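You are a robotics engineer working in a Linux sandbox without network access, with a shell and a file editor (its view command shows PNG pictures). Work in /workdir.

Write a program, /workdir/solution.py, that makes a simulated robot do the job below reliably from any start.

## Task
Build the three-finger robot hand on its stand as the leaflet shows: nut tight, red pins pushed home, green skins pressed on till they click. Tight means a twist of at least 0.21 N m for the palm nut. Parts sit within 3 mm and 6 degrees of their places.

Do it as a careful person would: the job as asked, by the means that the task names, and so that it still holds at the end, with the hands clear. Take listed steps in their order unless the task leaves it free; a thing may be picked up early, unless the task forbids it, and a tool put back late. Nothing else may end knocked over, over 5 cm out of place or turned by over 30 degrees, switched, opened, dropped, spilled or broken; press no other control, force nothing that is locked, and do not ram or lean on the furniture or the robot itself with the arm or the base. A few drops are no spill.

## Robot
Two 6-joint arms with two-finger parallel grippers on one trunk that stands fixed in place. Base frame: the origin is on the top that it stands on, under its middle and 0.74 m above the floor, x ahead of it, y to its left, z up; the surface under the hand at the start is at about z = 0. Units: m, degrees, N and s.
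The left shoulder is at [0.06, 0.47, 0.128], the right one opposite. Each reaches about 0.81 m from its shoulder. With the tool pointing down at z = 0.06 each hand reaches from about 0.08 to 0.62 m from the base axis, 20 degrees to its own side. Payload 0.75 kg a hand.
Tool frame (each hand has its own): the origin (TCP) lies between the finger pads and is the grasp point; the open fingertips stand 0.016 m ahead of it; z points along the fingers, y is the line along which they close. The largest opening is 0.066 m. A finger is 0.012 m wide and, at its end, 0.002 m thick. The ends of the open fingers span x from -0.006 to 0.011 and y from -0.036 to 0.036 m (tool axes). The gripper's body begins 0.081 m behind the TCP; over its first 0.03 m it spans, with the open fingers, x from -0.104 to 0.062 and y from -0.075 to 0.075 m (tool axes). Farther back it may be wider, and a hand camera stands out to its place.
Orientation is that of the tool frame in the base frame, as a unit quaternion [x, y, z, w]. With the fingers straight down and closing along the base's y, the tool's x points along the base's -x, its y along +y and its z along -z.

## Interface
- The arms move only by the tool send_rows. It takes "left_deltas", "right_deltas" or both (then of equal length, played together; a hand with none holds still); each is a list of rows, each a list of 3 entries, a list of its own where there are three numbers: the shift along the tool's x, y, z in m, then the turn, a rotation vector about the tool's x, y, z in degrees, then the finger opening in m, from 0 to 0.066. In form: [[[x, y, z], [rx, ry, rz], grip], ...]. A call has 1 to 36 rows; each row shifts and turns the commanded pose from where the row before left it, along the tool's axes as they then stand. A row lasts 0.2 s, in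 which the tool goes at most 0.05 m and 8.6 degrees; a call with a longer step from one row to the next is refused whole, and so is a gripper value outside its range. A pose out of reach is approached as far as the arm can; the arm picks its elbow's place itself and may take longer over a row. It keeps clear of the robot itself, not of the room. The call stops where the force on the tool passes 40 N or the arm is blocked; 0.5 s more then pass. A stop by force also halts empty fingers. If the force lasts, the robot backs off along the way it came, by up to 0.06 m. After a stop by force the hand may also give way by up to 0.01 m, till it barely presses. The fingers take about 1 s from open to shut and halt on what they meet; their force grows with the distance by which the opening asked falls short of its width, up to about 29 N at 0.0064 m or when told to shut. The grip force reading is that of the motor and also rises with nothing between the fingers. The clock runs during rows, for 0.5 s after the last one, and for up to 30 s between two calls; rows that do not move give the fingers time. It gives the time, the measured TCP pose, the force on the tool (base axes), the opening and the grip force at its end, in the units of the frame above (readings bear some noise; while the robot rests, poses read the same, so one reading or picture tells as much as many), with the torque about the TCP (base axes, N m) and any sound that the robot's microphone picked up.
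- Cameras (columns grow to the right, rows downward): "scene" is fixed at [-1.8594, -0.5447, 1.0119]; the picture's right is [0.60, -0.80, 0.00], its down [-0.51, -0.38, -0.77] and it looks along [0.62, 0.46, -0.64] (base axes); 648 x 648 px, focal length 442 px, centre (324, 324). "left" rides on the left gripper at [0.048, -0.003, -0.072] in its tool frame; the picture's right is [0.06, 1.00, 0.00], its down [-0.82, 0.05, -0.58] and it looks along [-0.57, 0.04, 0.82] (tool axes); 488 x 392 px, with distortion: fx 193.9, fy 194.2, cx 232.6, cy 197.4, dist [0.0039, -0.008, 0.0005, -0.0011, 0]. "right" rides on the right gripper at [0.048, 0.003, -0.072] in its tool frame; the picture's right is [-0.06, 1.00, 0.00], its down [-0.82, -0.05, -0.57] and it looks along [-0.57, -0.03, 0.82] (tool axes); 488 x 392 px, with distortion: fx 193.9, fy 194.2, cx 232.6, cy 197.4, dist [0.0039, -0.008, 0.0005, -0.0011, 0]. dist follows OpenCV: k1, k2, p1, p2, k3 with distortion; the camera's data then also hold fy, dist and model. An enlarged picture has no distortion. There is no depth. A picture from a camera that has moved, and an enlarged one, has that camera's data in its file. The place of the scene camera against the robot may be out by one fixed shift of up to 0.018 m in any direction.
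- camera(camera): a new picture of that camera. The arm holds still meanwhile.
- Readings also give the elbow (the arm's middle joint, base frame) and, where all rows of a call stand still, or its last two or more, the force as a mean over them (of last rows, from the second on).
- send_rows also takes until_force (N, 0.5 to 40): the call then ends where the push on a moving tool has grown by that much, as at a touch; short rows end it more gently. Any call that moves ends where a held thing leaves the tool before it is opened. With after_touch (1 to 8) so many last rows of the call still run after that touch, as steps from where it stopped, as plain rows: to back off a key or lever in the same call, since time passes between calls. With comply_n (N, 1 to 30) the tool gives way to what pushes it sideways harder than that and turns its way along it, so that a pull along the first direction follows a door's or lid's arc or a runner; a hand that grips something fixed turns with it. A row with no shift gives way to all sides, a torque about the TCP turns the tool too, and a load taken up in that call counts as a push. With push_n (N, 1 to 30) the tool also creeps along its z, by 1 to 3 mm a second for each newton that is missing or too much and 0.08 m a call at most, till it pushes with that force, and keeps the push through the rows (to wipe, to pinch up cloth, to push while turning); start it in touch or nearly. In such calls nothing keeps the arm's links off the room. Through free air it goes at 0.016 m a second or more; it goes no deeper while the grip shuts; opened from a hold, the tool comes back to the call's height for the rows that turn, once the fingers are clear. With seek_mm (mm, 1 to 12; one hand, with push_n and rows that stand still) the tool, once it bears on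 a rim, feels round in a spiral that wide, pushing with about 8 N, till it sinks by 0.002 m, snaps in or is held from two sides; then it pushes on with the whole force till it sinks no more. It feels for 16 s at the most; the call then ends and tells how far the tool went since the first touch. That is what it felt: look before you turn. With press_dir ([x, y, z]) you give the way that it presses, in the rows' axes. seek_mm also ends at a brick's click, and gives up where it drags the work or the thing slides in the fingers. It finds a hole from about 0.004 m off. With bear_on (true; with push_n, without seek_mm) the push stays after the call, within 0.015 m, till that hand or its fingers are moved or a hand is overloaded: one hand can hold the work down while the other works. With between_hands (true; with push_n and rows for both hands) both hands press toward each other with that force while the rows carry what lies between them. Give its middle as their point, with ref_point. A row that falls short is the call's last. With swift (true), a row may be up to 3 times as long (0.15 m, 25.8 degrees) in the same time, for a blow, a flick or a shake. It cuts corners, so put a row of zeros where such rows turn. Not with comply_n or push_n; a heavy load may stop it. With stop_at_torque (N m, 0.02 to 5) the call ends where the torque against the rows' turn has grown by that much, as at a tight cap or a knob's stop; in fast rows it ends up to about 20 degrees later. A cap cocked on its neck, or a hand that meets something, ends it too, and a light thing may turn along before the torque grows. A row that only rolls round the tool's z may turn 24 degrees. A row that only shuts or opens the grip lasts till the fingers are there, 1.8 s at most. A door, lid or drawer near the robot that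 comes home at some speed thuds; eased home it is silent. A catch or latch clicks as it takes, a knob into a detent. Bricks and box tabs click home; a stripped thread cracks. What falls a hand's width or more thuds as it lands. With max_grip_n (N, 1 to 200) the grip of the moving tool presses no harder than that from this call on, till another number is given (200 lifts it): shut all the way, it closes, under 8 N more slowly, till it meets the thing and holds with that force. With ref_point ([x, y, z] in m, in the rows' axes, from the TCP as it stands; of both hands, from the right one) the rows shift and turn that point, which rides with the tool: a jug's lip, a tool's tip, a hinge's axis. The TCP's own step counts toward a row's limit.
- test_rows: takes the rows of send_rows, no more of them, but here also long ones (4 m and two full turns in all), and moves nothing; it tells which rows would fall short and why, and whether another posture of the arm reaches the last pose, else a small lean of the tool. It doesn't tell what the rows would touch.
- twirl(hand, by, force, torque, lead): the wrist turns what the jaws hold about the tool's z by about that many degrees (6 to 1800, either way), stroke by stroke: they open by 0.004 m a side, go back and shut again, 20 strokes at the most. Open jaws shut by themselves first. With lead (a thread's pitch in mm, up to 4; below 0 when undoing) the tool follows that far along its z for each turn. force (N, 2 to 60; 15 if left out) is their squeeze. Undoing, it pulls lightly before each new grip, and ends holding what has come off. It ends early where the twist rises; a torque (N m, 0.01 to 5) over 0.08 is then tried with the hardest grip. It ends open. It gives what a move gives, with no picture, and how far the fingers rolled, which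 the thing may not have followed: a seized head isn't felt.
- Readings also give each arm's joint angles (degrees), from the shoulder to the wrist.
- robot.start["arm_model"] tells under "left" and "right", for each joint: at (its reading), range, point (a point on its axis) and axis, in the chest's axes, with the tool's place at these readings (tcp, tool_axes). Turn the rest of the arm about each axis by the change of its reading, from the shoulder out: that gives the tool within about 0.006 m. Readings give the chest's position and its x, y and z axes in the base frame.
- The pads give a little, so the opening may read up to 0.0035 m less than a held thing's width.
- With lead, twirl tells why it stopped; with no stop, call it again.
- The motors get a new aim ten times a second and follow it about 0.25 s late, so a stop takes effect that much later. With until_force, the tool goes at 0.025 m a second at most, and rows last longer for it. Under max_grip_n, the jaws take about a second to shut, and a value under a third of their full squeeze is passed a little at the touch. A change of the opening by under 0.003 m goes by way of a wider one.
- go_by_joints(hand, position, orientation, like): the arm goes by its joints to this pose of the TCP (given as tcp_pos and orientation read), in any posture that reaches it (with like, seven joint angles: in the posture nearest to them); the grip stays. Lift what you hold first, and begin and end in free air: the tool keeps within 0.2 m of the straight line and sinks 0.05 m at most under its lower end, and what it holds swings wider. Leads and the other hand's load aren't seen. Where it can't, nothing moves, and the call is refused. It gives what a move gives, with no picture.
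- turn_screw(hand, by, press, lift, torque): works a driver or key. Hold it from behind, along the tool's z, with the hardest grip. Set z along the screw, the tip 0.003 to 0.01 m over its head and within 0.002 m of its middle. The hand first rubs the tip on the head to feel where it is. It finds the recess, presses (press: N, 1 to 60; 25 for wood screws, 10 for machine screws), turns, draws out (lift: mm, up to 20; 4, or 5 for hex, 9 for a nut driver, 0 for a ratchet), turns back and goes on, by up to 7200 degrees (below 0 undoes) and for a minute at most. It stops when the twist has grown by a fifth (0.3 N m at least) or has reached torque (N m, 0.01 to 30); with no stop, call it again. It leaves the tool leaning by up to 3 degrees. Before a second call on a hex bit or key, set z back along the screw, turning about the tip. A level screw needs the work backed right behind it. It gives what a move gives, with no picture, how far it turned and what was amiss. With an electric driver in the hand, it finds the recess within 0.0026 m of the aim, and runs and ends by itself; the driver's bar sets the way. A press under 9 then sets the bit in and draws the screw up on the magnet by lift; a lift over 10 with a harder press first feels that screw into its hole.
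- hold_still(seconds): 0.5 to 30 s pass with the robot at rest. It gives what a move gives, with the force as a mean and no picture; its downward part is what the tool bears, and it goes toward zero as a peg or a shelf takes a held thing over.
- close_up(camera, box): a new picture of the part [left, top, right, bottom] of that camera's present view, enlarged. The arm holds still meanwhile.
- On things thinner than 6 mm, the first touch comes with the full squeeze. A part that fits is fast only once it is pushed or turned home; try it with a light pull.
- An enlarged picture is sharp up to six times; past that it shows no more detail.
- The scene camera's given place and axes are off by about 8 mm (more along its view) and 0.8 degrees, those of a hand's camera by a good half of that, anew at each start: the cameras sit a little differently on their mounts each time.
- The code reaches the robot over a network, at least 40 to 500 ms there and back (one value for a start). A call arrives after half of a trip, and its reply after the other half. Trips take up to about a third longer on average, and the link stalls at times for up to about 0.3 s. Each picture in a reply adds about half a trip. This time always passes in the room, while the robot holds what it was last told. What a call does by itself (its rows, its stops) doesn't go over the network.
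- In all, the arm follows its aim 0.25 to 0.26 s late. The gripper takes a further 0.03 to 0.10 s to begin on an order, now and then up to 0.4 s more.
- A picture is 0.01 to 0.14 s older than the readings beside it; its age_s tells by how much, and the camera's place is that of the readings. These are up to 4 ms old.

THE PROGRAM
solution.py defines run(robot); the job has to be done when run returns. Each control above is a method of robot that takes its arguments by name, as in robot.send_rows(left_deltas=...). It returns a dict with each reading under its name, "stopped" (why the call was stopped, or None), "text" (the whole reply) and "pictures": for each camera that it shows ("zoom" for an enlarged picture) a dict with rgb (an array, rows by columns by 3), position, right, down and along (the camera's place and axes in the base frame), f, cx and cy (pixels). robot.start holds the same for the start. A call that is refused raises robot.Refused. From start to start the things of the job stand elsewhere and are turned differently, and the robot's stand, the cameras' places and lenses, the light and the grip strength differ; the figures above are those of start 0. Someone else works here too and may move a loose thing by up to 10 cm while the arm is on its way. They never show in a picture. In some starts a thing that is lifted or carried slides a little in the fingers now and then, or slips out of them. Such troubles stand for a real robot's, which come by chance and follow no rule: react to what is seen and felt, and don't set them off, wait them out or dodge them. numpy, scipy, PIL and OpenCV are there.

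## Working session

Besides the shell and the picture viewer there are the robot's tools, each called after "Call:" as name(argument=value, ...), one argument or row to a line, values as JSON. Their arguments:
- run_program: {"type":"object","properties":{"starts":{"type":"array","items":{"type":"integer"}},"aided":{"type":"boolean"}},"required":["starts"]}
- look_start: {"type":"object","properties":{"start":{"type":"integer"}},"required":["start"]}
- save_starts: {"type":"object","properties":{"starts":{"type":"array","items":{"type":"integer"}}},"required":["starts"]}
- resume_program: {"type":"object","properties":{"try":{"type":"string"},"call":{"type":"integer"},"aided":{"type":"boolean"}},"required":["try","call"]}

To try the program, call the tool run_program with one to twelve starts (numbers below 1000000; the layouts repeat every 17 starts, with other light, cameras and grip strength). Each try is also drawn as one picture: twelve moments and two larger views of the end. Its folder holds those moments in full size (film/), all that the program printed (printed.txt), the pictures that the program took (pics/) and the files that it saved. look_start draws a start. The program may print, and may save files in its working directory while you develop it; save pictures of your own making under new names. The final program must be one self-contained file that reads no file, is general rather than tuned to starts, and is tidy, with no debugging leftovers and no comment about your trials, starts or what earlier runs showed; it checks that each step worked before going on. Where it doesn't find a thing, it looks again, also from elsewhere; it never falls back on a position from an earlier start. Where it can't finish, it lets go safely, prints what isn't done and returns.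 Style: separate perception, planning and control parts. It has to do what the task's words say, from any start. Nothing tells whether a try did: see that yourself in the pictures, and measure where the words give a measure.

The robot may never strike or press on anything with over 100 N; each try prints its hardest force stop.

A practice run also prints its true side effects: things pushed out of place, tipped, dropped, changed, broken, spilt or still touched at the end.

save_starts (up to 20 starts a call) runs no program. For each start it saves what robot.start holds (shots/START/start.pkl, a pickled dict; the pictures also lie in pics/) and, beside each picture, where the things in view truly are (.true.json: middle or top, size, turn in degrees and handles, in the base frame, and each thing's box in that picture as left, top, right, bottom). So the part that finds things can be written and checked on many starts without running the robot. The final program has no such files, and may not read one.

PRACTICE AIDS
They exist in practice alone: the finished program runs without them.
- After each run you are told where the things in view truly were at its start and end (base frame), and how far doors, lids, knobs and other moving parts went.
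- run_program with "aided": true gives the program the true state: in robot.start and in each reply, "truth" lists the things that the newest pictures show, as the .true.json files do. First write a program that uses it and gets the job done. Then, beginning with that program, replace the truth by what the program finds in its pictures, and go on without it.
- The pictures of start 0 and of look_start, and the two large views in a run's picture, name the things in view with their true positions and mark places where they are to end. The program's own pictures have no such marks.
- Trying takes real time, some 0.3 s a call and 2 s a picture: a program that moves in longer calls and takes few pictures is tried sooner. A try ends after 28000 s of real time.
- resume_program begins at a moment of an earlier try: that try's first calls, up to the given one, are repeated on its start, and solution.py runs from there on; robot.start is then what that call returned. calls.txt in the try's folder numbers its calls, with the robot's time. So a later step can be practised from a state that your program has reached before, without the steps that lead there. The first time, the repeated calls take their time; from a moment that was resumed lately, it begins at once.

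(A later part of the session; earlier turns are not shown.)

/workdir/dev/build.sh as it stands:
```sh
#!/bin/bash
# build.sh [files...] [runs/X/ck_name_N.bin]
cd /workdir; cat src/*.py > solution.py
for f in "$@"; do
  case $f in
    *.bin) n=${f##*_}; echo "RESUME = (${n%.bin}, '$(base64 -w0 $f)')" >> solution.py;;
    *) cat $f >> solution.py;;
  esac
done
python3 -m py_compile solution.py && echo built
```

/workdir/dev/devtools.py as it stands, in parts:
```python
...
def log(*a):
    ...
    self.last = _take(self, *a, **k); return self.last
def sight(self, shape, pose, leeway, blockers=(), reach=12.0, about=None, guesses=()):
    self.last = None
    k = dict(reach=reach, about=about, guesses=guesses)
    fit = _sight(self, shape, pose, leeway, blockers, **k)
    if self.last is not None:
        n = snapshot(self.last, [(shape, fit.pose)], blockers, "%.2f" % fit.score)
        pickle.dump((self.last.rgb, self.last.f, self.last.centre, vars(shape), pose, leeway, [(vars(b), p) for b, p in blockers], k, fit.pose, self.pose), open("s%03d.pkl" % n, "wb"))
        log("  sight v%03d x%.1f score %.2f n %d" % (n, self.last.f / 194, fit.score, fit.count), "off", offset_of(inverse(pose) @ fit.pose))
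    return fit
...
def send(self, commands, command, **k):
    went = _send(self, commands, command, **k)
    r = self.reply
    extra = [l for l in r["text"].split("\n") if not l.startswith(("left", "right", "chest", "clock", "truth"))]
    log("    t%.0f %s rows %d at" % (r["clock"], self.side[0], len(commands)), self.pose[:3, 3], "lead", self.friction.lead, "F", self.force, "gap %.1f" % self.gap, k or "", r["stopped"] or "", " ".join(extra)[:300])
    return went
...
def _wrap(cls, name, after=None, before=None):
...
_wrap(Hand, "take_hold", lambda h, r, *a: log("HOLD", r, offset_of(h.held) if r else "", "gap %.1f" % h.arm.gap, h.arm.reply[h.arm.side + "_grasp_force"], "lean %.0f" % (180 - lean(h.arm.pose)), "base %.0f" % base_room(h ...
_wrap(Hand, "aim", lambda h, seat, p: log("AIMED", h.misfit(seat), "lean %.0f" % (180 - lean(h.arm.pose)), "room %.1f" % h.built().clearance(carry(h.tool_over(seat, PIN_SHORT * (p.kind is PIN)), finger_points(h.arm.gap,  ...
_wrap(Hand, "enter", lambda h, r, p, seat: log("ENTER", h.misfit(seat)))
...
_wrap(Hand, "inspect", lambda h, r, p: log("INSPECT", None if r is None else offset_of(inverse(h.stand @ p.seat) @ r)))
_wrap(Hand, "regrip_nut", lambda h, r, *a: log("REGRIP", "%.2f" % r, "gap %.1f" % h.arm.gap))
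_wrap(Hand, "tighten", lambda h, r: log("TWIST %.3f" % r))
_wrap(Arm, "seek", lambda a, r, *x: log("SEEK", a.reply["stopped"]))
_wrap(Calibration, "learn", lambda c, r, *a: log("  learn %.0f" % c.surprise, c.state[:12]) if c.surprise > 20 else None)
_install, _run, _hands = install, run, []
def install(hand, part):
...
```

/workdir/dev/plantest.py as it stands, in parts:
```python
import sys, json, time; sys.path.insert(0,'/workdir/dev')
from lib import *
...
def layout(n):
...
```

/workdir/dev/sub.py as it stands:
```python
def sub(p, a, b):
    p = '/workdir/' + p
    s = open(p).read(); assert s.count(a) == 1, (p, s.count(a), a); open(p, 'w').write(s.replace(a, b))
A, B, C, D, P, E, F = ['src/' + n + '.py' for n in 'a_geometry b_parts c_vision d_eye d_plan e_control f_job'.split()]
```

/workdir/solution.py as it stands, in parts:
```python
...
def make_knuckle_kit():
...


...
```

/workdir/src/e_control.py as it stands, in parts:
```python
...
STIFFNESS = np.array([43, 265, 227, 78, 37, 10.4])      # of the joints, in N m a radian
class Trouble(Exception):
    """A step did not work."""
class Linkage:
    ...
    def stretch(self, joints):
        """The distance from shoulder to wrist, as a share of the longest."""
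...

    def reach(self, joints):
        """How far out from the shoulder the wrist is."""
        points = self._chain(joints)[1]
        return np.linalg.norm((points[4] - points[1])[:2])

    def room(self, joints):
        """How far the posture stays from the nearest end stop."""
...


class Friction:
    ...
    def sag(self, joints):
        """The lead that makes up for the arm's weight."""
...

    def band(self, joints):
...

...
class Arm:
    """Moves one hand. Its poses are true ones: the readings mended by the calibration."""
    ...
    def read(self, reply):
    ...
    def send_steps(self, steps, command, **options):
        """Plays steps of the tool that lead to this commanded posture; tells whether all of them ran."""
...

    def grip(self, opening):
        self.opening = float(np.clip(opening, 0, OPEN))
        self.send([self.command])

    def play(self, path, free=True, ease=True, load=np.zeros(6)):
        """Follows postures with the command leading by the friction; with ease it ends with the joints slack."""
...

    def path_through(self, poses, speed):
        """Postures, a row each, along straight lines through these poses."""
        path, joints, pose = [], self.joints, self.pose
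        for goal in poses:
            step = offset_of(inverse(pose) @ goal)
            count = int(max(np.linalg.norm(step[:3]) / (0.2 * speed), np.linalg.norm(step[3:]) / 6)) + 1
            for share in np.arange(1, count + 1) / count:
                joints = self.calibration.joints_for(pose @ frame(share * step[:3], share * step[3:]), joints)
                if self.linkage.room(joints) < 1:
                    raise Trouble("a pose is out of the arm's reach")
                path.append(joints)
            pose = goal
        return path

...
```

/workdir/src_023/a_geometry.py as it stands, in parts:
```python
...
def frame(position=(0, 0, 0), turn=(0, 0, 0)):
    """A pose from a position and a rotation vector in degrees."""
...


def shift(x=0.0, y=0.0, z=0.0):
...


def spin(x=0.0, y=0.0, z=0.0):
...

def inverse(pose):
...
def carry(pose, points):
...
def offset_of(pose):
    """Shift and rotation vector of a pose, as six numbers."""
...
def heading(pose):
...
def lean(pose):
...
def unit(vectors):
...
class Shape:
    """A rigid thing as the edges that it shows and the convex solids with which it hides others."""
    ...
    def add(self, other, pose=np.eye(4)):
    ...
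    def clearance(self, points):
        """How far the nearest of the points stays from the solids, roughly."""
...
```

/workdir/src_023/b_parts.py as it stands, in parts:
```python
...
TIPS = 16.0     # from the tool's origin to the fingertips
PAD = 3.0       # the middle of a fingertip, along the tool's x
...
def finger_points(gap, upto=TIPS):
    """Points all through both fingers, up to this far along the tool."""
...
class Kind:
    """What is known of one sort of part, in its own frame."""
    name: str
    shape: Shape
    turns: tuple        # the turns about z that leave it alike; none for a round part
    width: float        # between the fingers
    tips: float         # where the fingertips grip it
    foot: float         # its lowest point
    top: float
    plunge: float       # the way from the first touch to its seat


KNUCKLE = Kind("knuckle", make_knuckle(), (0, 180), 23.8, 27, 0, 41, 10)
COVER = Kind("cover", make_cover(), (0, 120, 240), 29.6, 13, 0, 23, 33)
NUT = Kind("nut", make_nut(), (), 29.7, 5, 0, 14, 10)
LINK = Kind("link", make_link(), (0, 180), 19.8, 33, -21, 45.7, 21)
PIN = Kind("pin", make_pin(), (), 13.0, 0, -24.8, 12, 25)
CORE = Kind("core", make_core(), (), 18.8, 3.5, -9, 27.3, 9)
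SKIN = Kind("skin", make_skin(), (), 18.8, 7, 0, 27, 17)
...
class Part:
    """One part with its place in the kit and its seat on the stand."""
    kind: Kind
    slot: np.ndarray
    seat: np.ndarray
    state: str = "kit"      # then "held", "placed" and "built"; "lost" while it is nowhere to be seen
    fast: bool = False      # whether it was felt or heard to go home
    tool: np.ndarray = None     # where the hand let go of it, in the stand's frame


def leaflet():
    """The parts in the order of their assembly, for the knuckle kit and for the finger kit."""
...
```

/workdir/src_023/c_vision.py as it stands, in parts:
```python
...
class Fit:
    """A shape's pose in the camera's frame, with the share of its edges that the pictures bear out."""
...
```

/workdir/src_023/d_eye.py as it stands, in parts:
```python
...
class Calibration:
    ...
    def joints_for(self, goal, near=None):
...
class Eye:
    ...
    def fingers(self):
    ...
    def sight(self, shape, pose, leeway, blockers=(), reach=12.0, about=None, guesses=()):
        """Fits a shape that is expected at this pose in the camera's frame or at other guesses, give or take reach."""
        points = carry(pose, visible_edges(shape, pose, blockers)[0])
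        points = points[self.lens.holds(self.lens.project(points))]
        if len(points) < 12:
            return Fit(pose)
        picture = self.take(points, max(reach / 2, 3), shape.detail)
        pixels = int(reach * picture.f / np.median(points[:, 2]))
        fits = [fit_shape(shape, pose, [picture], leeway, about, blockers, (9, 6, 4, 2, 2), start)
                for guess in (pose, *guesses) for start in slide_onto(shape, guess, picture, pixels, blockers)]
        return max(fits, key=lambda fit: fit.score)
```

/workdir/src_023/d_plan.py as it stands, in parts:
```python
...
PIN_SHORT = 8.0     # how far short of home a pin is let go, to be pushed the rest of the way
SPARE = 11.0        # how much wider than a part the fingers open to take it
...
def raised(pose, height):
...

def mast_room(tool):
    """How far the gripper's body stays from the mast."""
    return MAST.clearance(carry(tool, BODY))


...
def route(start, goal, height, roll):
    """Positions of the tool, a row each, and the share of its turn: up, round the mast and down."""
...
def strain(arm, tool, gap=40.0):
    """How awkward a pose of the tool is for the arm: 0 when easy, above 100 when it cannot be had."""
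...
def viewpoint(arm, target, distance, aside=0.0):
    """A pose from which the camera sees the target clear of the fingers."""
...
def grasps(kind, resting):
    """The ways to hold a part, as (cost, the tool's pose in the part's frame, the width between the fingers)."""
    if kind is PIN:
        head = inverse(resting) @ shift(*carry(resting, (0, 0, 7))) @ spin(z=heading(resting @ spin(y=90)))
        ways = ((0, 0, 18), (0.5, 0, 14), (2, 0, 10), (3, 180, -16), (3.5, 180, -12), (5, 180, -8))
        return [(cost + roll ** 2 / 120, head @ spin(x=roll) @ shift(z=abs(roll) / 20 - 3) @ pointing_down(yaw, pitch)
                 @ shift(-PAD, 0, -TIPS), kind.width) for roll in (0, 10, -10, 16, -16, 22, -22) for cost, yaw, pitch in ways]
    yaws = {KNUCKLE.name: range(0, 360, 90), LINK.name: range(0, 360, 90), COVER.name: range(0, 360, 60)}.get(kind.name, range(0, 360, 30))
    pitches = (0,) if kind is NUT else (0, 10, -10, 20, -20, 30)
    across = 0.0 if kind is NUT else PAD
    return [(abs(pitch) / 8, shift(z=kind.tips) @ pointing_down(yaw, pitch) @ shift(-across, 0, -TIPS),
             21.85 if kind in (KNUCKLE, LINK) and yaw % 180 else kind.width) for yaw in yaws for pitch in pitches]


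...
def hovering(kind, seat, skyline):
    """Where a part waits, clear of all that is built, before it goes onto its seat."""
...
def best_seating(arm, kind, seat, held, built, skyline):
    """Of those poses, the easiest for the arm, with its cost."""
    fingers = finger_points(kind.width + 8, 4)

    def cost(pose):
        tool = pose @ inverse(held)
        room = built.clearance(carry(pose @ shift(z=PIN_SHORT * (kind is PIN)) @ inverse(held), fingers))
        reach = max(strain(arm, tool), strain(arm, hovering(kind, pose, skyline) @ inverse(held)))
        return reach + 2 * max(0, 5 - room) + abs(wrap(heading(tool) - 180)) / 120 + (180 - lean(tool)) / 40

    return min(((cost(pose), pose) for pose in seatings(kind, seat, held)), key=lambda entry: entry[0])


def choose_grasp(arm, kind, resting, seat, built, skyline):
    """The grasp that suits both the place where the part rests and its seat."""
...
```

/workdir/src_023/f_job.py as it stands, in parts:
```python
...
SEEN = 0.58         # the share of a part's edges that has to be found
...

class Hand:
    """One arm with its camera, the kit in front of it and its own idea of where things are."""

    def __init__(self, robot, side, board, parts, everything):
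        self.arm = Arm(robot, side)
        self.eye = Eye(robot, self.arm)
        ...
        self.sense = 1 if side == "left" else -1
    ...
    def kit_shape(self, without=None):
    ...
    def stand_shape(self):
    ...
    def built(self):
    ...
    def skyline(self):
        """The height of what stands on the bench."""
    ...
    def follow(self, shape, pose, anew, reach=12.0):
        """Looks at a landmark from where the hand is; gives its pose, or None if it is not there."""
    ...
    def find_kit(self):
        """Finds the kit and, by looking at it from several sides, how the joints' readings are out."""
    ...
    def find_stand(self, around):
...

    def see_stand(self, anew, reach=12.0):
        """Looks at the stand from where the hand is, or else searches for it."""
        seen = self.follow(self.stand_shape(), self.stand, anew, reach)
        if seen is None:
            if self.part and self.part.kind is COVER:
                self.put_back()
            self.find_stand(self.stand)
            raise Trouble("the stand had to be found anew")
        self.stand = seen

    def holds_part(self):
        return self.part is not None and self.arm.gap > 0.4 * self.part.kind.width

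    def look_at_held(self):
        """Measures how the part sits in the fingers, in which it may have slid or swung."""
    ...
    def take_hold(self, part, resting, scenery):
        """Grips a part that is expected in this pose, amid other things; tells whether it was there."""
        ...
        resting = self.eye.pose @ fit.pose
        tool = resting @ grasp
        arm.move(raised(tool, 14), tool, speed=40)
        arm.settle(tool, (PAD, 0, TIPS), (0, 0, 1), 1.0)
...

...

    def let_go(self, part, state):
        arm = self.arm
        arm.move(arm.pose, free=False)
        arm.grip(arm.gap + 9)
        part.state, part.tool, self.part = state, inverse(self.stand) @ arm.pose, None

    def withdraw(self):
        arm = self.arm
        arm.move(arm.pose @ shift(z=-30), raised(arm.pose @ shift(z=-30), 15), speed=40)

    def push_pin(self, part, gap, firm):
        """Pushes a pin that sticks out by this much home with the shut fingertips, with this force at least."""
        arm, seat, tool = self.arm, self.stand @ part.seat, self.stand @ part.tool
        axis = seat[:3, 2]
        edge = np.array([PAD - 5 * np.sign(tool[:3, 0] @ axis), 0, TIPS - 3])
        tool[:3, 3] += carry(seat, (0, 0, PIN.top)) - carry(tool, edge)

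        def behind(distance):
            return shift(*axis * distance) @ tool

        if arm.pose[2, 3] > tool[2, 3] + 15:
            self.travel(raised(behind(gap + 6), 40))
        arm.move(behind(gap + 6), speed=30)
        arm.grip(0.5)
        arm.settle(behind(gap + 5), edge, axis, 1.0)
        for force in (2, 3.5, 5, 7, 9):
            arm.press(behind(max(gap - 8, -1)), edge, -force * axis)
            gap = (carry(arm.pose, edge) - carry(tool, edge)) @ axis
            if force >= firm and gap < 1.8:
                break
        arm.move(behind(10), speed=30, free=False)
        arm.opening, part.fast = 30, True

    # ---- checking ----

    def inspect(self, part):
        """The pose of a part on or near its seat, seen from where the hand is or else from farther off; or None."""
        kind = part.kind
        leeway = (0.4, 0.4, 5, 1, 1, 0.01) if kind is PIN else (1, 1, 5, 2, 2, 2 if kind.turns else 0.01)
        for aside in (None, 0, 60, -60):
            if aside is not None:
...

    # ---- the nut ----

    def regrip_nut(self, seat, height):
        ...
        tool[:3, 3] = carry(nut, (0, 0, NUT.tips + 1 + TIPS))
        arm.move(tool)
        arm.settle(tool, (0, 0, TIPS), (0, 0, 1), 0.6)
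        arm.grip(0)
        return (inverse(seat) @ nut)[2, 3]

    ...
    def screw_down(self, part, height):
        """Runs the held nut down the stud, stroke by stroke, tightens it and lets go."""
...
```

View /tmp/m.png

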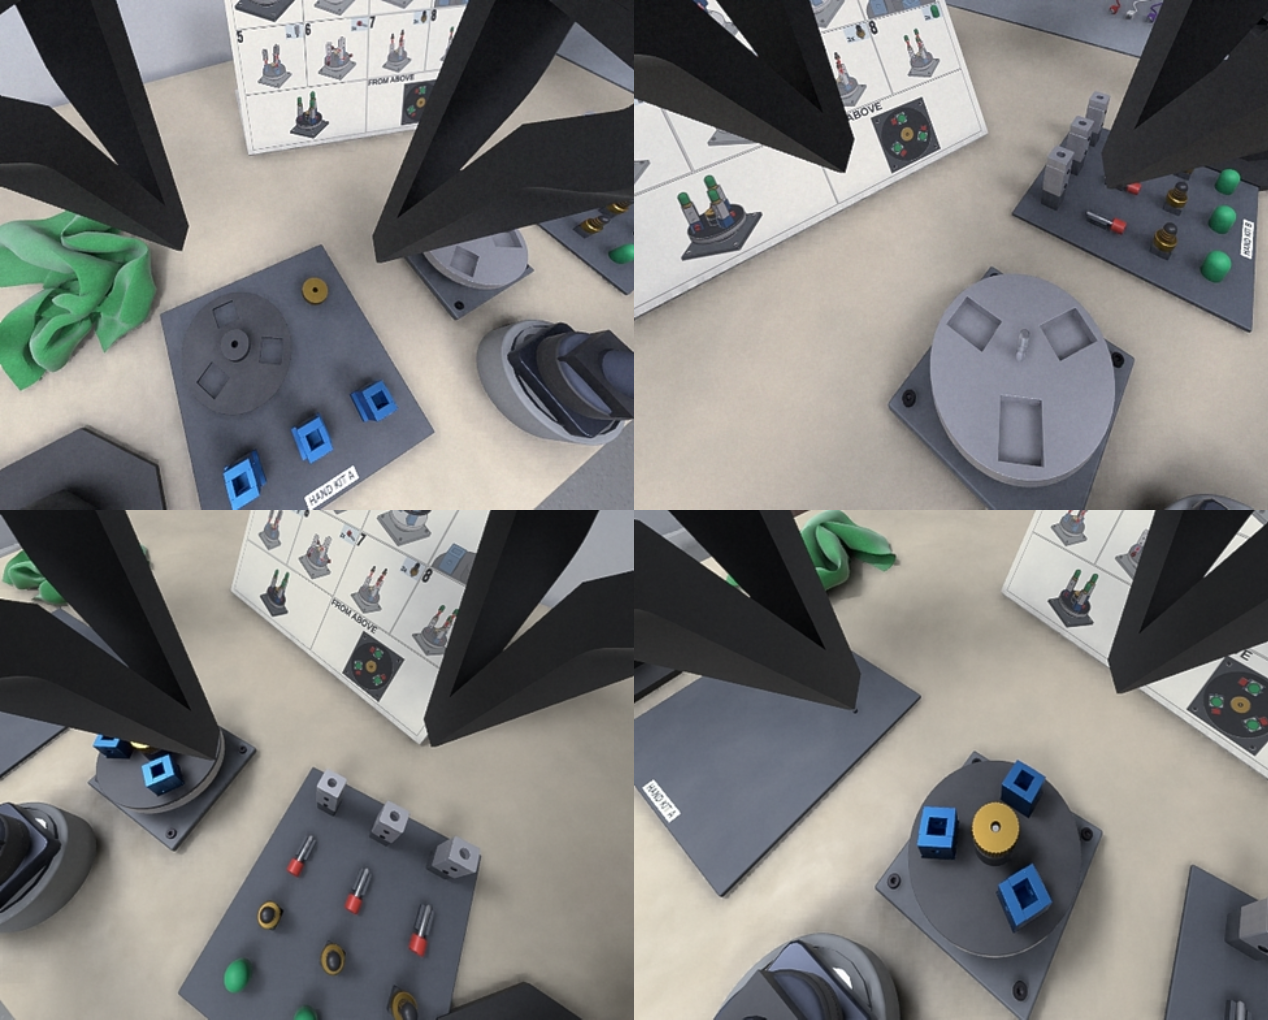

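```bash
cd /workdir && python3 - <<'E'
import sys; sys.path.insert(0,'/workdir/dev')
from sub import *
# planning
sub(P,'''def mast_room(tool):''','''class Approach:
    """The straight way along which one point of the hand comes to its goal; the axis points back from there."""

    def __init__(self, tool, point, axis=(0, 0, 1)):
        self.tool, self.point, self.axis = tool, np.asarray(point, float), np.asarray(axis, float)

    def at(self, gap):
        return shift(*self.axis * gap) @ self.tool

    def miss(self, pose):
        """How far the point still has to go with the hand in this pose, and how far it is beside the way."""
        miss = carry(pose, self.point) - carry(self.tool, self.point)
        return miss @ self.axis, np.linalg.norm(np.cross(miss, self.axis))

    def aside(self, step):
        """One of the ways on a spiral round this one, turned a little as well."""
        goal, size = carry(self.tool, self.point), np.sqrt(step)
        across = carry(frame(turn=137.5 * step * self.axis), unit(np.cross(self.axis, (1, 1, 1))))
        moved = frame(goal + 0.25 * size * across, 0.22 * size * np.sin(2 * step) * self.axis)
        return Approach(moved @ shift(*-goal) @ self.tool, self.point, self.axis)


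def mast_room(tool):''')
sub(P,'''    pitches = (0,) if kind is NUT else (0, 10, -10, 20, -20, 30)
    across = 0.0 if kind is NUT else PAD
    return [(abs(pitch) / 8,''','''    pitches = {NUT: (0,), COVER: (0, 7, -7, 14, -14)}.get(kind, (0, 10, -10, 20, -20, 30))
    across = 0.0 if kind is NUT else PAD
    return [(abs(pitch) / (4 if kind is COVER else 8),''')
sub(P,'''{KNUCKLE.name: range(0, 360, 90), LINK.name: range(0, 360, 90), COVER.name: range(0, 360, 60)}.get(kind.name, range(0, 360, 30))''','''range(0, 360, {KNUCKLE: 90, LINK: 90, COVER: 60}.get(kind, 30))''')
sub(P,'''    fingers = finger_points(kind.width + 8, 4)
''','''    fingers = finger_points(kind.width + kind.release - 1, 4)
''')
sub(P,'''        return reach + 2 * max(0, 5 - room) +''','''        return reach + 2 * max(0, (1 if kind is COVER else 5) - room) +''')
sub(B,'''    plunge: float       # the way from the first touch to its seat
''','''    plunge: float       # the way from the first touch to its seat
    release: float = 9.0    # how far the fingers open to let go of it
''')
sub(B,'29.6, 13, 0, 23, 33)','29.6, 14.5, 0, 23, 31, 5)')
sub(B,'''    tool: np.ndarray = None ''','''    rest: np.ndarray = None     # where it was picked up
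    tool: np.ndarray = None ''')
# control
sub(E,'''    def reach(self, joints):''','''    def drawn_in(self, pose):
        """The pose itself, or else leaning outward as far as it takes for the wrist to be within reach."""
        shoulder, elbow, _, wrist = self.points[1:5]
        longest = np.linalg.norm(elbow - shoulder) + np.linalg.norm(wrist - elbow)
        wrist, pose = carry(inverse(self.tool), wrist), pose.copy()
        step = frame(turn=0.25 * unit(np.cross(pose[:3, 3] - shoulder, (0, 0, 1))))[:3, :3]
        for _ in range(160):
            if np.linalg.norm(carry(pose, wrist) - shoulder) < 0.986 * longest:
                break
            pose[:3, :3] = step @ pose[:3, :3]
        return pose

    def reach(self, joints):''')
s=open(E).read()
a=s.index('    def path_through(')
s=s[:a]+'''    def posture_for(self, pose, near):
        joints = self.calibration.joints_for(self.linkage.drawn_in(pose), near)
        if self.linkage.room(joints) < 1:
            raise Trouble("a pose is out of the arm's reach")
        return joints

    def path_through(self, poses, speed):
        """Postures, a row each, along straight lines through these poses."""
        path, pose = [self.joints], self.pose
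        for goal in poses:
            step = offset_of(inverse(pose) @ goal)
            count = int(max(np.linalg.norm(step[:3]) / (0.2 * speed), np.linalg.norm(step[3:]) / 6)) + 1
            for share in np.arange(1, count + 1) / count:
                path.append(self.posture_for(pose @ frame(share * step[:3], share * step[3:]), path[-1]))
            pose = goal
        return path[1:]

    def move(self, *poses, speed=80.0, **options):
        self.play(self.path_through(poses, speed), **options)

    def travel(self, goal, height):
        """Goes to a distant pose, at this height at least and round the mast."""
        end, path = self.posture_for(goal, None), []
        for position, share in route(self.pose, goal, height, np.abs(end - self.joints)[3:].max()):
            joints = self.joints + share * (end - self.joints)
            pose = self.calibration.tool(joints)
            pose[:3, 3] = position
            path.append(self.posture_for(pose, joints))
        self.play(path)

    def roll(self, angle, pace, rest=2, **options):
        """Turns the last joint alone, clockwise as the tool points, by this many degrees a row."""
        count, command = max(1, int(np.ceil(abs(angle) / pace))), self.command.copy()
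        command[5] += angle * self.linkage.handedness
        return self.send_steps(np.outer([angle / count] * count + [0.0] * rest, np.eye(6)[5]), command, **options)

    # ---- along an approach; a gap is what is left of it ----

    def left_of(self, way):
        return way.miss(self.pose)[0]

    def settle(self, way, gap, within, **options):
        """Nudges the hand till it is at this gap and that near the way, asking less each time."""
        for slack in np.linspace(1, 3, 11):
            along, beside = way.miss(self.pose)
            if beside < within * slack and abs(along - gap) < 1.2 * slack:
                break
            self.move(way.at(gap), speed=40, **options)

    def lower(self, way, goal):
        """Goes on in short steps, and so with a light force, as long as the hand follows; gives the gap."""
        aimed = gap = self.left_of(way)
        while aimed > goal and gap < aimed + 2.3:
            aimed = max(gap - 7, goal)
            self.move(way.at(aimed), speed=12, free=False, ease=False)
            gap = self.left_of(way)
        return gap

    def peck(self, way, rim, tries):
        """Starts what is held into a hole whose rim is at this gap; on the rim it lifts and tries a little aside."""
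        for step in range(tries):
            beside = way.aside(step)
            self.settle(beside, rim + 3, 0.7)
            if self.lower(beside, max(rim - 10, 0)) < 0.8 * rim - 1:
                return beside
            self.move(Approach(self.pose, way.point, way.axis).at(rim + 3 - self.left_of(way)), speed=30, free=False)
        raise Trouble("it does not go in")

    def press(self, way, goal, force):
        """Goes on towards this gap and presses with a force, which stays on; gives the gap."""
        jacobian = self.linkage.jacobian(self.joints)
        levers = np.degrees(jacobian[:3].T) + np.cross(jacobian[3:].T, self.pose[:3, :3] @ way.point)
        load = np.degrees(levers @ way.axis * -force / 1000 / STIFFNESS)
        path = self.path_through([way.at(goal)], 15)
        self.play(path + path[-1:] * (4 - len(path)), free=False, ease=False, load=load)
        return self.left_of(way)
'''
open(E,'w').write(s)
sub(D,'''    def sight(self, shape, pose, leeway, blockers=(), reach=12.0, about=None, guesses=()):''','''    def sight(self, shape, pose, leeway, blockers=(), reach=12.0, about=None, guesses=(), lowest=-np.inf):''')
sub(D,'''        """Fits a shape that is expected at this pose in the camera's frame or at other guesses, give or take reach."""''','''        """Fits a shape that is expected at this pose in the camera's frame or at other guesses, give or take reach.

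        lowest: how far along its own z it can at the least be from that pose.
        """''')
sub(D,'''        return max(fits, key=lambda fit: fit.score)''','''        fits = [fit for fit in fits if (inverse(pose) @ fit.pose)[2, 3] > lowest]
        return max(fits, key=lambda fit: fit.score, default=Fit(pose))''')

s=open(F).read()
a=s.index('    def see_stand('); b=s.index('    def holds_part(')
s=s[:a]+'''    def see_stand(self, anew, reach=12.0):
        """Looks at the stand from where the hand is, then from a little higher, or else searches for it."""
        seen = self.follow(self.stand_shape(), self.stand, anew, reach)
        if seen is None:
            self.arm.move(raised(self.arm.pose, 12))
            seen = self.follow(self.stand_shape(), self.stand, True, 15)
        if seen is None:
            if self.part and self.part.kind is COVER:
                self.put_back()
            self.find_stand(self.stand)
            raise Trouble("the stand had to be found anew")
        self.stand = seen

'''+s[b:]
a=s.index('        tool = resting @ grasp\n'); b=s.index('    def let_go(')
s=s[:a]+'''        way = Approach(resting @ grasp, (PAD, 0, TIPS))
        arm.move(way.at(14), way.at(0), speed=40)
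        arm.settle(way, 0, 1.0)
        self.held = inverse(arm.pose) @ resting
        self.held[1, 3] = inverse(grasp)[1, 3]
        arm.grip(0)
        if not width - 4 < arm.gap < width + 2:
            arm.grip(width + SPARE)
            raise Trouble("the fingers did not close on it")
        self.part, part.state = part, "held"
        return True

    def fetch(self, part):
        arm = self.arm
        if not self.take_hold(part, self.kit @ part.slot, Shape().add(self.kit_shape(without=part), self.kit)):
            part.state = "lost"
            raise Trouble("it is not in its place")
        part.rest = arm.pose @ self.held
        arm.move(raised(arm.pose, 30), speed=30, free=False)
        arm.move(raised(arm.pose, 25))

    def look_for(self, part):
        self.find_kit()
        part.state = "kit"

    def put_back(self):
        """Sets the held part down where it came from."""
        arm, part = self.arm, self.part
        way = Approach(part.rest @ inverse(self.held), self.held[:3, 3])
        self.travel(way.at(45))
        if part.kind in (LINK, CORE):
            way = arm.peck(way, part.kind.plunge, 10)
        arm.settle(way, min(arm.left_of(way), 6), 0.7, free=False)
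        arm.lower(way, -1)
        self.let_go(part, "kit")
        self.withdraw()

    # ---- fitting ----

    def way_to(self, seat):
        return Approach(seat @ inverse(self.held), carry(self.held, (0, 0, self.part.kind.foot)), seat[:3, 2])

    def aim(self, part):
        """Brings the held part close to its first touch; gives the way on from there, by what the camera sees."""
        arm, kind = self.arm, part.kind
        self.look_at_held()
        cost, seat = best_seating(arm, kind, self.stand @ part.seat, self.held, self.built(), self.skyline())
        if cost >= 100:
            self.put_back()
            raise Trouble("its seat is out of reach with this grasp")
        turn = inverse(self.stand) @ seat
        self.travel(hovering(kind, seat, self.skyline()) @ inverse(self.held))
        self.see_stand(True)
        arm.move(self.way_to(self.stand @ turn).at(kind.plunge + 9), speed=50)
        self.look_at_held()
        self.see_stand(False, reach=5)
        return self.way_to(self.stand @ turn)

    def press(self, part, way):
        """Presses the held part on, harder and harder, till it is there."""
        arm, kind = self.arm, part.kind
        short = PIN_SHORT * (kind is PIN)
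        gap = arm.lower(way, short)
        for force in {PIN: (1, 2.5, 4), SKIN: (5, 9, 13, 17, 22, 28)}.get(kind, (5, 10, 14)):
            gap = arm.press(way, max(gap - 5, short - 1), force)
            part.fast = kind is SKIN and "snap" in " ".join(arm.heard)
            if part.fast or (gap < short + 1.2 and kind is not SKIN):
                return
        if kind is SKIN:
            raise Trouble("it does not click")
        if gap > short + 2.5:
            raise Trouble("it sticks short of its seat")

    def fit(self, part):
        arm, kind = self.arm, part.kind
        way = self.aim(part)
        arm.heard.clear()
        try:
            entered = arm.peck(way, kind.plunge, 12 if kind is COVER else 8)
            if kind is not NUT:
                self.press(part, entered)
        except Trouble:
            arm.move(arm.pose, way.at(kind.plunge + 9), speed=20, free=False)
            raise
        gap = arm.left_of(way)
        if kind is KNUCKLE:     # the cover goes on only if the knuckles stand in the middle of their pockets
            arm.move(way.at(gap + 1.2), free=False)
            arm.settle(way, gap + 1.2, 0.2, free=False)
        if kind is NUT:
            self.screw_down(part, gap)
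        else:
            self.let_go(part, "placed")
        if kind is PIN:
            self.push_pin(part, gap, 3.5)
        self.withdraw()

'''+s[b:]
a=s.index('    def let_go('); b=s.index('    # ---- the nut ----')
s=s[:a]+'''    def let_go(self, part, state):
        arm = self.arm
        arm.relax()
        arm.grip(arm.gap + part.kind.release)
        part.state, part.tool, self.part = state, inverse(self.stand) @ arm.pose, None

    def withdraw(self):
        arm = self.arm
        arm.move(arm.pose @ shift(z=-30), raised(arm.pose @ shift(z=-30), 15), speed=40)

    def push_pin(self, part, gap, firm):
        """Pushes a pin that sticks out by this much home with the shut fingertips, with this force at least."""
        arm, seat, tool = self.arm, self.stand @ part.seat, self.stand @ part.tool
        edge = np.array([PAD - 5 * np.sign(tool[:3, 0] @ seat[:3, 2]), 0, TIPS - 3])
        tool[:3, 3] += carry(seat, (0, 0, PIN.top)) - carry(tool, edge)
        way = Approach(tool, edge, seat[:3, 2])
        if arm.pose[2, 3] > tool[2, 3] + 15:
            self.travel(raised(way.at(gap + 6), 40))
        arm.move(way.at(gap + 6), speed=30)
        arm.grip(0.5)
        arm.settle(way, gap + 5, 1.0)
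        for force in (2, 3.5, 5, 7, 9):
            gap = arm.press(way, max(gap - 8, -1), force)
            if force >= firm and gap < 1.8:
                break
        arm.move(way.at(10), speed=30, free=False)
        arm.opening, part.fast = 30, True

    # ---- checking ----

    def inspect(self, part):
        """How a part lies against its seat, or None if it is not there. A fault has to show from two places."""
        kind, faults = part.kind, []
        leeway = (0.4, 0.4, 5, 1, 1, 0.01) if kind is PIN else (1, 1, 5, 2, 2, 2 if kind.turns else 0.01)
        for aside in (None, 0, 60, -60):
            if aside is not None:
                self.travel(viewpoint(self.arm, (self.stand @ part.seat)[:3, 3], 200, aside))
            self.see_stand(True)
            back = inverse(self.eye.pose)
            seat = back @ self.stand @ part.seat
            proud = [seat @ shift(z=kind.plunge * share) for share in (0.3, 0.6)]
            fit = self.eye.sight(kind.shape, seat, leeway, [self.eye.fingers(), (self.built(), back)], 6, None, proud, -2.2)
            if fit.score > SEEN and fit.count > 20:
                offset = inverse(seat) @ fit.pose
                if is_seated(kind, offset) or faults:
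                    return offset
                faults.append(offset)
        return faults[0] if faults else None

    def finish(self, part):
        """Checks a part that was let go of on its seat, and does what is still wanting."""
        kind, offset = part.kind, self.inspect(part)
        if offset is None:
            part.state = "lost"
            raise Trouble("it is not on its seat")
        if kind is SKIN and part.fast or is_seated(kind, offset) and (part.fast or kind not in (NUT, PIN, SKIN)):
            part.state = "built"
            return
        if kind is PIN:
            self.push_pin(part, offset[2, 3], 5)
        elif self.take_hold(part, self.stand @ part.seat @ offset, self.built()):
            if kind is NUT:
                self.screw_down(part, offset[2, 3])
            else:
                self.arm.move(raised(self.arm.pose, kind.plunge + 10), speed=20, free=False)
                raise Trouble("it was not seated")
        self.withdraw()
        raise Trouble("it was not home")

'''+s[b:]
s=s.replace('''        arm.move(tool)
        arm.settle(tool, (0, 0, TIPS), (0, 0, 1), 0.6)
''','''        arm.settle(Approach(tool, (0, 0, TIPS)), 0, 0.6)
''')
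s=s.replace('''class Hand:
''','''def is_seated(kind, offset):
    middle = (0, 0, kind.top / 2)
    return np.linalg.norm(carry(offset, middle) - middle) < 2.3 and lean(offset) < 4.5


class Hand:
''')
open(F,'w').write(s)
sub(E,'''    def grip(self, opening):''','''    def relax(self):
        """Takes off whatever force the command still puts on the hand."""
        slack = self.joints + self.friction.sag(self.joints)
        if (np.abs(self.command - slack) > self.friction.band(self.joints) + 0.2).any():
            self.send([slack] * 3)

    def grip(self, opening):''')
s=open('/workdir/dev/devtools.py').read()
s=s.replace('"lead", self.friction.lead,','"lead", self.command - self.joints - self.friction.sag(self.joints),')
s=s.replace('about=None, guesses=()):\n    self.last = None\n    k = dict(reach=reach, about=about, guesses=guesses)','about=None, guesses=(), lowest=-np.inf):\n    self.last = None\n    k = dict(reach=reach, about=about, guesses=guesses, lowest=lowest)')
a=s.index('_wrap(Hand, "aim"'); b=s.index('_wrap(Hand, "regrip_nut"')
s=s[:a]+'''def _mis(arm, way):
    m = carry(arm.pose, way.point) - carry(way.tool, way.point)
    return "gap %.1f beside %s" % (m @ way.axis, m - (m @ way.axis) * way.axis)
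_wrap(Hand, "aim", lambda h, way, p: log("AIMED", _mis(h.arm, way), "lean %.0f" % (180 - lean(h.arm.pose)), "room %.1f" % h.built().clearance(carry(way.at(PIN_SHORT * (p.kind is PIN)), finger_points(h.arm.gap, 4))), "strain %.1f" % strain(h.arm, h.arm.pose), "stand", h.stand[:2, 3], "%.1f" % heading(h.stand), "scale", h.arm.friction.scale))
_wrap(Arm, "lower", lambda a, r, way, g: log("LOWER to %.0f" % g, _mis(a, way)))
_wrap(Arm, "peck", lambda a, r, way, *x: log("ENTER", _mis(a, way)))
_wrap(Arm, "settle", lambda a, r, way, g, w: log("  settled at %.1f" % g, _mis(a, way)))
_wrap(Hand, "press", lambda h, r, p, way: log("PRESS", _mis(h.arm, way), h.arm.heard))
_wrap(Hand, "inspect", lambda h, r, p: log("INSPECT", None if r is None else offset_of(r)))
'''+s[b:]
s=s.replace('''_wrap(Arm, "seek", lambda a, r, *x: log("SEEK", a.reply["stopped"]))\n''','')
open('/workdir/dev/devtools.py','w').write(s)
E
sed -i 's/range(len(self/&/' src/f_job.py; dev/build.sh dev/devtools.py; cat > /tmp/a.py <<'E'
import sys,time; sys.path.insert(0,'/workdir/dev')
from lib import *
import plantest
for n in range(17):
    r,st,A,Bk=plantest.layout(n)
    palm,digits=leaflet(); parts=palm+digits
    for p in parts[:3]: p.state='built'
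    h=Hand.__new__(Hand); h.arm=Arm(r,'left'); h.everything=parts; h.stand=st; p=parts[3]
    g,w=choose_grasp(h.arm,p.kind,A@p.slot,st@p.seat,h.built(),h.skyline())
    c,seat=best_seating(h.arm,p.kind,st@p.seat,inverse(g),h.built(),h.skyline())
    print(n,'pitch %.0f yaw %.0f cost %.1f'%(180-lean(g),heading(g@spin(y=180)),c),'room %.1f'%h.built().clearance(carry(seat@g,finger_points(34.,4))),'stretch %.2f'%h.arm.linkage.stretch(h.arm.calibration.joints_for(seat@g)))
E
python3 /tmp/a.py
```

```text
built
0 pitch 7 yaw 0 cost 1.9 room 1.9 stretch 0.88
1 pitch 0 yaw 0 cost 3.9 room 1.1 stretch 0.92
2 pitch 0 yaw 0 cost 2.7 room 1.1 stretch 0.90
3 pitch 0 yaw 0 cost 0.1 room 1.1 stretch 0.84
4 pitch 0 yaw 0 cost 1.6 room 1.1 stretch 0.89
5 pitch 0 yaw 0 cost 2.0 room 1.1 stretch 0.89
6 pitch 0 yaw 0 cost 0.0 room 1.1 stretch 0.86
7 pitch 0 yaw 0 cost 2.2 room 1.1 stretch 0.89
8 pitch 0 yaw 0 cost 0.1 room 1.1 stretch 0.85
9 pitch 0 yaw 0 cost 0.2 room 1.1 stretch 0.85
10 pitch 14 yaw 60 cost 0.9 room 2.5 stretch 0.87
11 pitch 0 yaw 0 cost 2.1 room 1.1 stretch 0.89
12 pitch 0 yaw 0 cost 2.8 room 1.1 stretch 0.90
13 pitch 0 yaw 0 cost 0.5 room 1.1 stretch 0.87
14 pitch 0 yaw 0 cost 1.4 room 1.1 stretch 0.89
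15 pitch 0 yaw 0 cost 2.4 room 1.1 stretch 0.90
16 pitch 0 yaw 0 cost 1.4 room 1.1 stretch 0.88
```

```bash
cd /workdir && python3 - <<'E'
import sys; sys.path.insert(0,'/workdir/dev')
from sub import *
sub(F,'''        way = Approach(part.rest @ inverse(self.held), self.held[:3, 3])
''','''        rest = best_seating(arm, part.kind, part.rest, self.held, self.built(), 0)[1]
        way = Approach(rest @ inverse(self.held), self.held[:3, 3])
''')
E
cat > dev/exp_palm.py <<'E'

_leaflet = leaflet
def leaflet():
    palm, digits = _leaflet()
    return palm[:4], []
def main(robot):
    palm, _ = _leaflet()
    hand = Hand(robot, "left", make_knuckle_kit(), palm, palm)
    hand.find_kit(); hand.find_stand(shift(175, -35))
    for part in palm[:4]: install(hand, part)
E
dev/build.sh dev/devtools.py dev/exp_palm.py; python3 -m pyflakes solution.py 2>/dev/null | head
```

```text
built
```

Call:
run_program(
  starts=[100,101,102,103,109,112],
)

```text
start 100: the program ran to its end; ended at 218 s after 75 calls; force stops 0; side effects: none; picture: runs/025_start100/film.png
truly, at the start (base frame, m): palm stand middle [0.152, -0.042, 0.042], turned -114.0 degrees; palm cover middle [0.115, 0.251, 0.019], turned -87.0 degrees; knuckle middle [0.014, 0.275, 0.028], turned -87.0 degrees; finger link middle [0.21, -0.198, 0.042], turned -90.0 degrees; hinge pin middle [0.153, -0.198, 0.014], turned -90.0 degrees; knuckle middle [0.017, 0.209, 0.028], turned -87.0 degrees; finger link middle [0.21, -0.26, 0.042], turned -90.0 degrees; hinge pin middle [0.153, -0.26, 0.014], turned -90.0 degrees; knuckle middle [0.02, 0.143, 0.028], turned -87.0 degrees; finger link middle [0.21, -0.322, 0.042], turned -90.0 degrees; hinge pin middle [0.153, -0.322, 0.014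], turned -90.0 degrees; fingertip skin middle [0.054, -0.198, 0.02], turned -90.0 degrees; fingertip skin middle [0.054, -0.26, 0.02], turned -90.0 degrees; fingertip skin middle [0.054, -0.322, 0.02], turned -90.0 degrees; backdrop cloth middle [0.324, 0.408, 0.02], its own corners [[0.223, 0.483, 0.005], [0.269, 0.387, 0.001], [0.374, 0.317, 0.001], [0.364, 0.528, 0.001]], 28% lying open; finger kit board middle [0.13, -0.26, 0.015], turned -90.0 degrees
truly, at the end (base frame, m): palm stand middle [0.152, -0.042, 0.042], turned -114.0 degrees; palm cover middle [0.115, 0.251, 0.019], turned -87.0 degrees; knuckle middle [0.034, 0.252, 0.028], turned -92.0 degrees; finger link middle [0.21, -0.198, 0.042], turned -90.0 degrees; hinge pin middle [0.153, -0.198, 0.014], turned -90.0 degrees; knuckle middle [0.017, 0.209, 0.028], turned -87.0 degrees; finger link middle [0.21, -0.26, 0.042], turned -90.0 degrees; hinge pin middle [0.153, -0.26, 0.014], turned -90.0 degrees; knuckle middle [0.02, 0.143, 0.028], turned -87.0 degrees; finger link middle [0.21, -0.322, 0.042], turned -90.0 degrees; hinge pin middle [0.153, -0.322, 0.014], turned -90.0 degrees; fingertip skin middle [0.054, -0.198, 0.02], turned -90.0 degrees; fingertip skin middle [0.054, -0.26, 0.02], turned -90.0 degrees; fingertip skin middle [0.054, -0.322, 0.02], turned -90.0 degrees; knuckle kit board middle [0.079, 0.212, 0.008], turned -87.0 degrees; backdrop cloth middle [0.324, 0.408, 0.02], its own corners [[0.223, 0.483, 0.005], [0.269, 0.387, 0.001], [0.374, 0.317, 0.001], [0.364, 0.528, 0.001]], 28% lying open
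knuckle: it is not in its place
knuckle: it is not in its place
knuckle: it is not in its place
knuckle: it is not in its place
knuckle: it is not in its place
knuckle: it is not in its place
knuckle: it is not in its place
knuckle: it is not in its place
knuckle: it is not in its place
EXC Trouble('it is not in its place')

start 101: the program ran to its end; ended at 384 s after 241 calls; force stops 0; side effects: none; picture: runs/025_start101/film.png
truly, at the start (base frame, m): palm stand middle [0.195, -0.025, 0.042], turned -69.0 degrees; palm cover middle [0.186, 0.241, 0.019], turned -92.0 degrees; knuckle middle [0.087, 0.272, 0.028], turned -92.0 degrees; finger link middle [0.194, -0.212, 0.042], turned -89.0 degrees; knuckle middle [0.085, 0.206, 0.028], turned -92.0 degrees; finger link middle [0.195, -0.274, 0.042], turned -89.0 degrees; finger link middle [0.196, -0.336, 0.042], turned -89.0 degrees; backdrop cloth middle [0.324, 0.408, 0.02], its own corners [[0.223, 0.483, 0.005], [0.269, 0.387, 0.001], [0.374, 0.317, 0.001], [0.364, 0.528, 0.001]], 28% lying open; finger kit board middle [0.115, -0.276, 0.015], turned -89.0 degrees
truly, at the end (base frame, m): palm stand middle [0.196, -0.025, 0.042], turned -69.0 degrees; palm cover middle [0.196, -0.026, 0.062], turned -69.0 degrees; knuckle middle [0.231, -0.011, 0.061], turned 22.0 degrees; finger link middle [0.194, -0.212, 0.042], turned -89.0 degrees; knuckle middle [0.166, -0.002, 0.061], turned -38.0 degrees; finger link middle [0.195, -0.274, 0.042], turned -89.0 degrees; knuckle middle [0.19, -0.063, 0.061], turned -99.0 degrees; finger link middle [0.196, -0.336, 0.042], turned -89.0 degrees; robot hand leaflet middle [0.457, -0.019, 0.133], turned -88.0 degrees; knuckle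 kit board middle [0.146, 0.204, 0.008], turned -92.0 degrees; finger kit board middle [0.115, -0.276, 0.015], turned -89.0 degrees
cover: it does not go in
cover: it does not go in

start 102: the program ran to its end; ended at 286 s after 156 calls; force stops 0; side effects: none; picture: runs/025_start102/film.png
truly, at the start (base frame, m): palm stand middle [0.183, -0.051, 0.042], turned -82.0 degrees; palm cover middle [0.128, 0.25, 0.019], turned -93.0 degrees; knuckle middle [0.03, 0.283, 0.028], turned -93.0 degrees; finger link middle [0.2, -0.202, 0.042], turned -91.0 degrees; hinge pin middle [0.143, -0.201, 0.014], turned -91.0 degrees; knuckle middle [0.027, 0.217, 0.028], turned -93.0 degrees; finger link middle [0.199, -0.264, 0.042], turned -91.0 degrees; hinge pin middle [0.142, -0.263, 0.014], turned -91.0 degrees; sensor core middle [0.087, -0.261, 0.026], turned -91.0 degrees; knuckle middle [0.024, 0.151, 0.028], turned -93.0 degrees; finger link middle [0.197, -0.326, 0.042], turned -91.0 degrees; hinge pin middle [0.14, -0.325, 0.014], turned -91.0 degrees; palm nut middle [0.14, 0.144, 0.014], turned -93.0 degrees; fingertip skin middle [0.044, -0.198, 0.02], turned -91.0 degrees; fingertip skin middle [0.043, -0.26, 0.02], turned -91.0 degrees; fingertip skin middle [0.041, -0.322, 0.02], turned -91.0 degrees
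truly, at the end (base frame, m): palm stand middle [0.183, -0.051, 0.042], turned -82.0 degrees; palm cover middle [0.183, -0.05, 0.062], turned -81.0 degrees; knuckle middle [0.22, -0.045, 0.061], turned -171.0 degrees; finger link middle [0.2, -0.202, 0.042], turned -91.0 degrees; hinge pin middle [0.143, -0.201, 0.014], turned -91.0 degrees; knuckle middle [0.159, -0.021, 0.061], turned -51.0 degrees; finger link middle [0.199, -0.264, 0.042], turned -91.0 degrees; hinge pin middle [0.142, -0.263, 0.014], turned -91.0 degrees; sensor core middle [0.087, -0.261, 0.026], turned -91.0 degrees; knuckle middle [0.169, -0.086, 0.061], turned -111.0 degrees; finger link middle [0.197, -0.326, 0.042], turned -91.0 degrees; hinge pin middle [0.14, -0.325, 0.014], turned -91.0 degrees; palm nut middle [0.14, 0.144, 0.014], turned -93.0 degrees; fingertip skin middle [0.044, -0.198, 0.02], turned -91.0 degrees; fingertip skin middle [0.043, -0.26, 0.02], turned -91.0 degrees; fingertip skin middle [0.041, -0.322, 0.02], turned -91.0 degrees

start 103: the program ran to its end; ended at 247 s after 135 calls; force stops 0; side effects: none; picture: runs/025_start103/film.png
truly, at the start (base frame, m): palm stand middle [0.159, -0.057, 0.042], turned -75.0 degrees; palm cover middle [0.153, 0.257, 0.019], turned -94.0 degrees; knuckle middle [0.055, 0.292, 0.028], turned -94.0 degrees; finger link middle [0.225, -0.205, 0.042], turned -90.0 degrees; hinge pin middle [0.168, -0.205, 0.014], turned -90.0 degrees; knuckle middle [0.05, 0.227, 0.028], turned -94.0 degrees; finger link middle [0.224, -0.267, 0.042], turned -90.0 degrees; hinge pin middle [0.167, -0.267, 0.014], turned -90.0 degrees; knuckle middle [0.045, 0.161, 0.028], turned -94.0 degrees; finger link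 middle [0.224, -0.329, 0.042], turned -90.0 degrees; hinge pin middle [0.167, -0.329, 0.014], turned -90.0 degrees; backdrop cloth middle [0.324, 0.408, 0.02], its own corners [[0.223, 0.483, 0.005], [0.269, 0.387, 0.001], [0.374, 0.317, 0.001], [0.364, 0.528, 0.001]], 28% lying open; finger kit board middle [0.144, -0.267, 0.015], turned -90.0 degrees; knuckle kit board middle [0.112, 0.222, 0.008], turned -94.0 degrees
truly, at the end (base frame, m): palm stand middle [0.159, -0.057, 0.042], turned -75.0 degrees; palm cover middle [0.159, -0.057, 0.062], turned -75.0 degrees; knuckle middle [0.196, -0.047, 0.061], turned -165.0 degrees; finger link middle [0.225, -0.205, 0.042], turned -90.0 degrees; hinge pin middle [0.168, -0.205, 0.014], turned -90.0 degrees; knuckle middle [0.132, -0.03, 0.061], turned -45.0 degrees; finger link middle [0.224, -0.267, 0.042], turned -90.0 degrees; hinge pin middle [0.167, -0.267, 0.014], turned -90.0 degrees; knuckle middle [0.149, -0.094, 0.061], turned -105.0 degrees; finger link middle [0.224, -0.329, 0.042], turned -90.0 degrees; hinge pin middle [0.167, -0.329, 0.014], turned -90.0 degrees; finger kit board middle [0.144, -0.267, 0.015], turned -90.0 degrees; robot hand leaflet middle [0.437, -0.106, 0.133], turned -104.0 degrees; knuckle kit board middle [0.112, 0.222, 0.008], turned -94.0 degrees

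start 109: the program ran to its end; ended at 346 s after 127 calls; force stops 0; side effects: none; picture: runs/025_start109/film.png
truly, at the start (base frame, m): palm stand middle [0.208, -0.026, 0.042], turned -118.0 degrees; palm cover middle [0.11, 0.258, 0.019], turned -86.0 degrees; knuckle middle [0.008, 0.279, 0.028], turned -86.0 degrees; finger link middle [0.195, -0.199, 0.042], turned -87.0 degrees; hinge pin middle [0.138, -0.202, 0.014], turned -87.0 degrees; knuckle middle [0.013, 0.213, 0.028], turned -86.0 degrees; finger link middle [0.198, -0.261, 0.042], turned -87.0 degrees; hinge pin middle [0.141, -0.264, 0.014], turned -87.0 degrees; knuckle middle [0.017, 0.147, 0.028], turned -86.0 degrees; finger link middle [0.201, -0.323, 0.042], turned -87.0 degrees; hinge pin middle [0.144, -0.326, 0.014], turned -87.0 degrees; backdrop cloth middle [0.324, 0.408, 0.02], its own corners [[0.223, 0.483, 0.005], [0.269, 0.387, 0.001], [0.374, 0.317, 0.001], [0.364, 0.528, 0.001]], 28% lying open; finger kit board middle [0.118, -0.265, 0.015], turned -87.0 degrees; robot hand leaflet middle [0.447, 0.052, 0.133], turned -90.0 degrees
truly, at the end (base frame, m): palm stand middle [0.208, -0.026, 0.042], turned -118.0 degrees; palm cover middle [0.11, 0.258, 0.019], turned -86.0 degrees; knuckle middle [0.242, -0.043, 0.061], turned -28.0 degrees; finger link middle [0.195, -0.199, 0.042], turned -87.0 degrees; hinge pin middle [0.138, -0.202, 0.014], turned -87.0 degrees; knuckle middle [0.207, 0.012, 0.061], turned -88.0 degrees; finger link middle [0.198, -0.261, 0.042], turned -87.0 degrees; hinge pin middle [0.141, -0.264, 0.014], turned -87.0 degrees; finger link middle [0.201, -0.323, 0.042], turned -87.0 degrees; hinge pin middle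 [0.144, -0.326, 0.014], turned -87.0 degrees; knuckle kit board middle [0.075, 0.217, 0.008], turned -86.0 degrees; finger kit board middle [0.118, -0.265, 0.015], turned -87.0 degrees; backdrop cloth middle [0.324, 0.408, 0.02], its own corners [[0.223, 0.483, 0.005], [0.269, 0.387, 0.001], [0.374, 0.317, 0.001], [0.364, 0.528, 0.001]], 28% lying open; robot hand leaflet middle [0.447, 0.052, 0.133], turned -90.0 degrees
knuckle: it is not in its place
knuckle: it is not in its place
knuckle: it is not in its place
knuckle: it is not in its place
knuckle: it is not in its place
knuckle: it is not in its place
knuckle: it is not in its place
knuckle: it is not in its place
knuckle: it is not in its place
EXC Trouble('it is not in its place')

start 112: the program ran to its end; ended at 330 s after 187 calls; force stops 0; side effects: none; picture: runs/025_start112/film.png
truly, at the start (base frame, m): palm stand middle [0.177, -0.067, 0.042], turned -85.0 degrees; palm cover middle [0.138, 0.248, 0.019], turned -95.0 degrees; knuckle middle [0.041, 0.285, 0.028], turned -95.0 degrees; finger link middle [0.219, -0.199, 0.042], turned -86.0 degrees; knuckle middle [0.035, 0.219, 0.028], turned -95.0 degrees; finger link middle [0.223, -0.261, 0.042], turned -86.0 degrees; knuckle middle [0.029, 0.154, 0.028], turned -95.0 degrees; finger link middle [0.227, -0.323, 0.042], turned -86.0 degrees; backdrop cloth middle [0.324, 0.408, 0.02], its own corners [[0.223, 0.483, 0.005], [0.269, 0.387, 0.001], [0.374, 0.317, 0.001], [0.364, 0.528, 0.001]], 28% lying open; finger kit board middle [0.143, -0.266, 0.015], turned -86.0 degrees; robot hand leaflet middle [0.449, 0.095, 0.133], turned -93.0 degrees
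truly, at the end (base frame, m): palm stand middle [0.177, -0.067, 0.042], turned -85.0 degrees; palm cover middle [0.177, -0.068, 0.062], turned 155.0 degrees; knuckle middle [0.215, -0.064, 0.061], turned -175.0 degrees; finger link middle [0.219, -0.199, 0.042], turned -86.0 degrees; hinge pin middle [0.162, -0.202, 0.014], turned -86.0 degrees; knuckle middle [0.155, -0.036, 0.061], turned -55.0 degrees; finger link middle [0.223, -0.261, 0.042], turned -86.0 degrees; knuckle middle [0.161, -0.102, 0.061], turned -115.0 degrees; finger link middle [0.227, -0.323, 0.042], turned -86.0 degrees; finger kit board middle [0.143, -0.266, 0.015], turned -86.0 degrees; robot hand leaflet middle [0.449, 0.095, 0.133], turned -93.0 degrees; knuckle kit board middle [0.096, 0.214, 0.008], turned -95.0 degrees
cover: it does not go in
```

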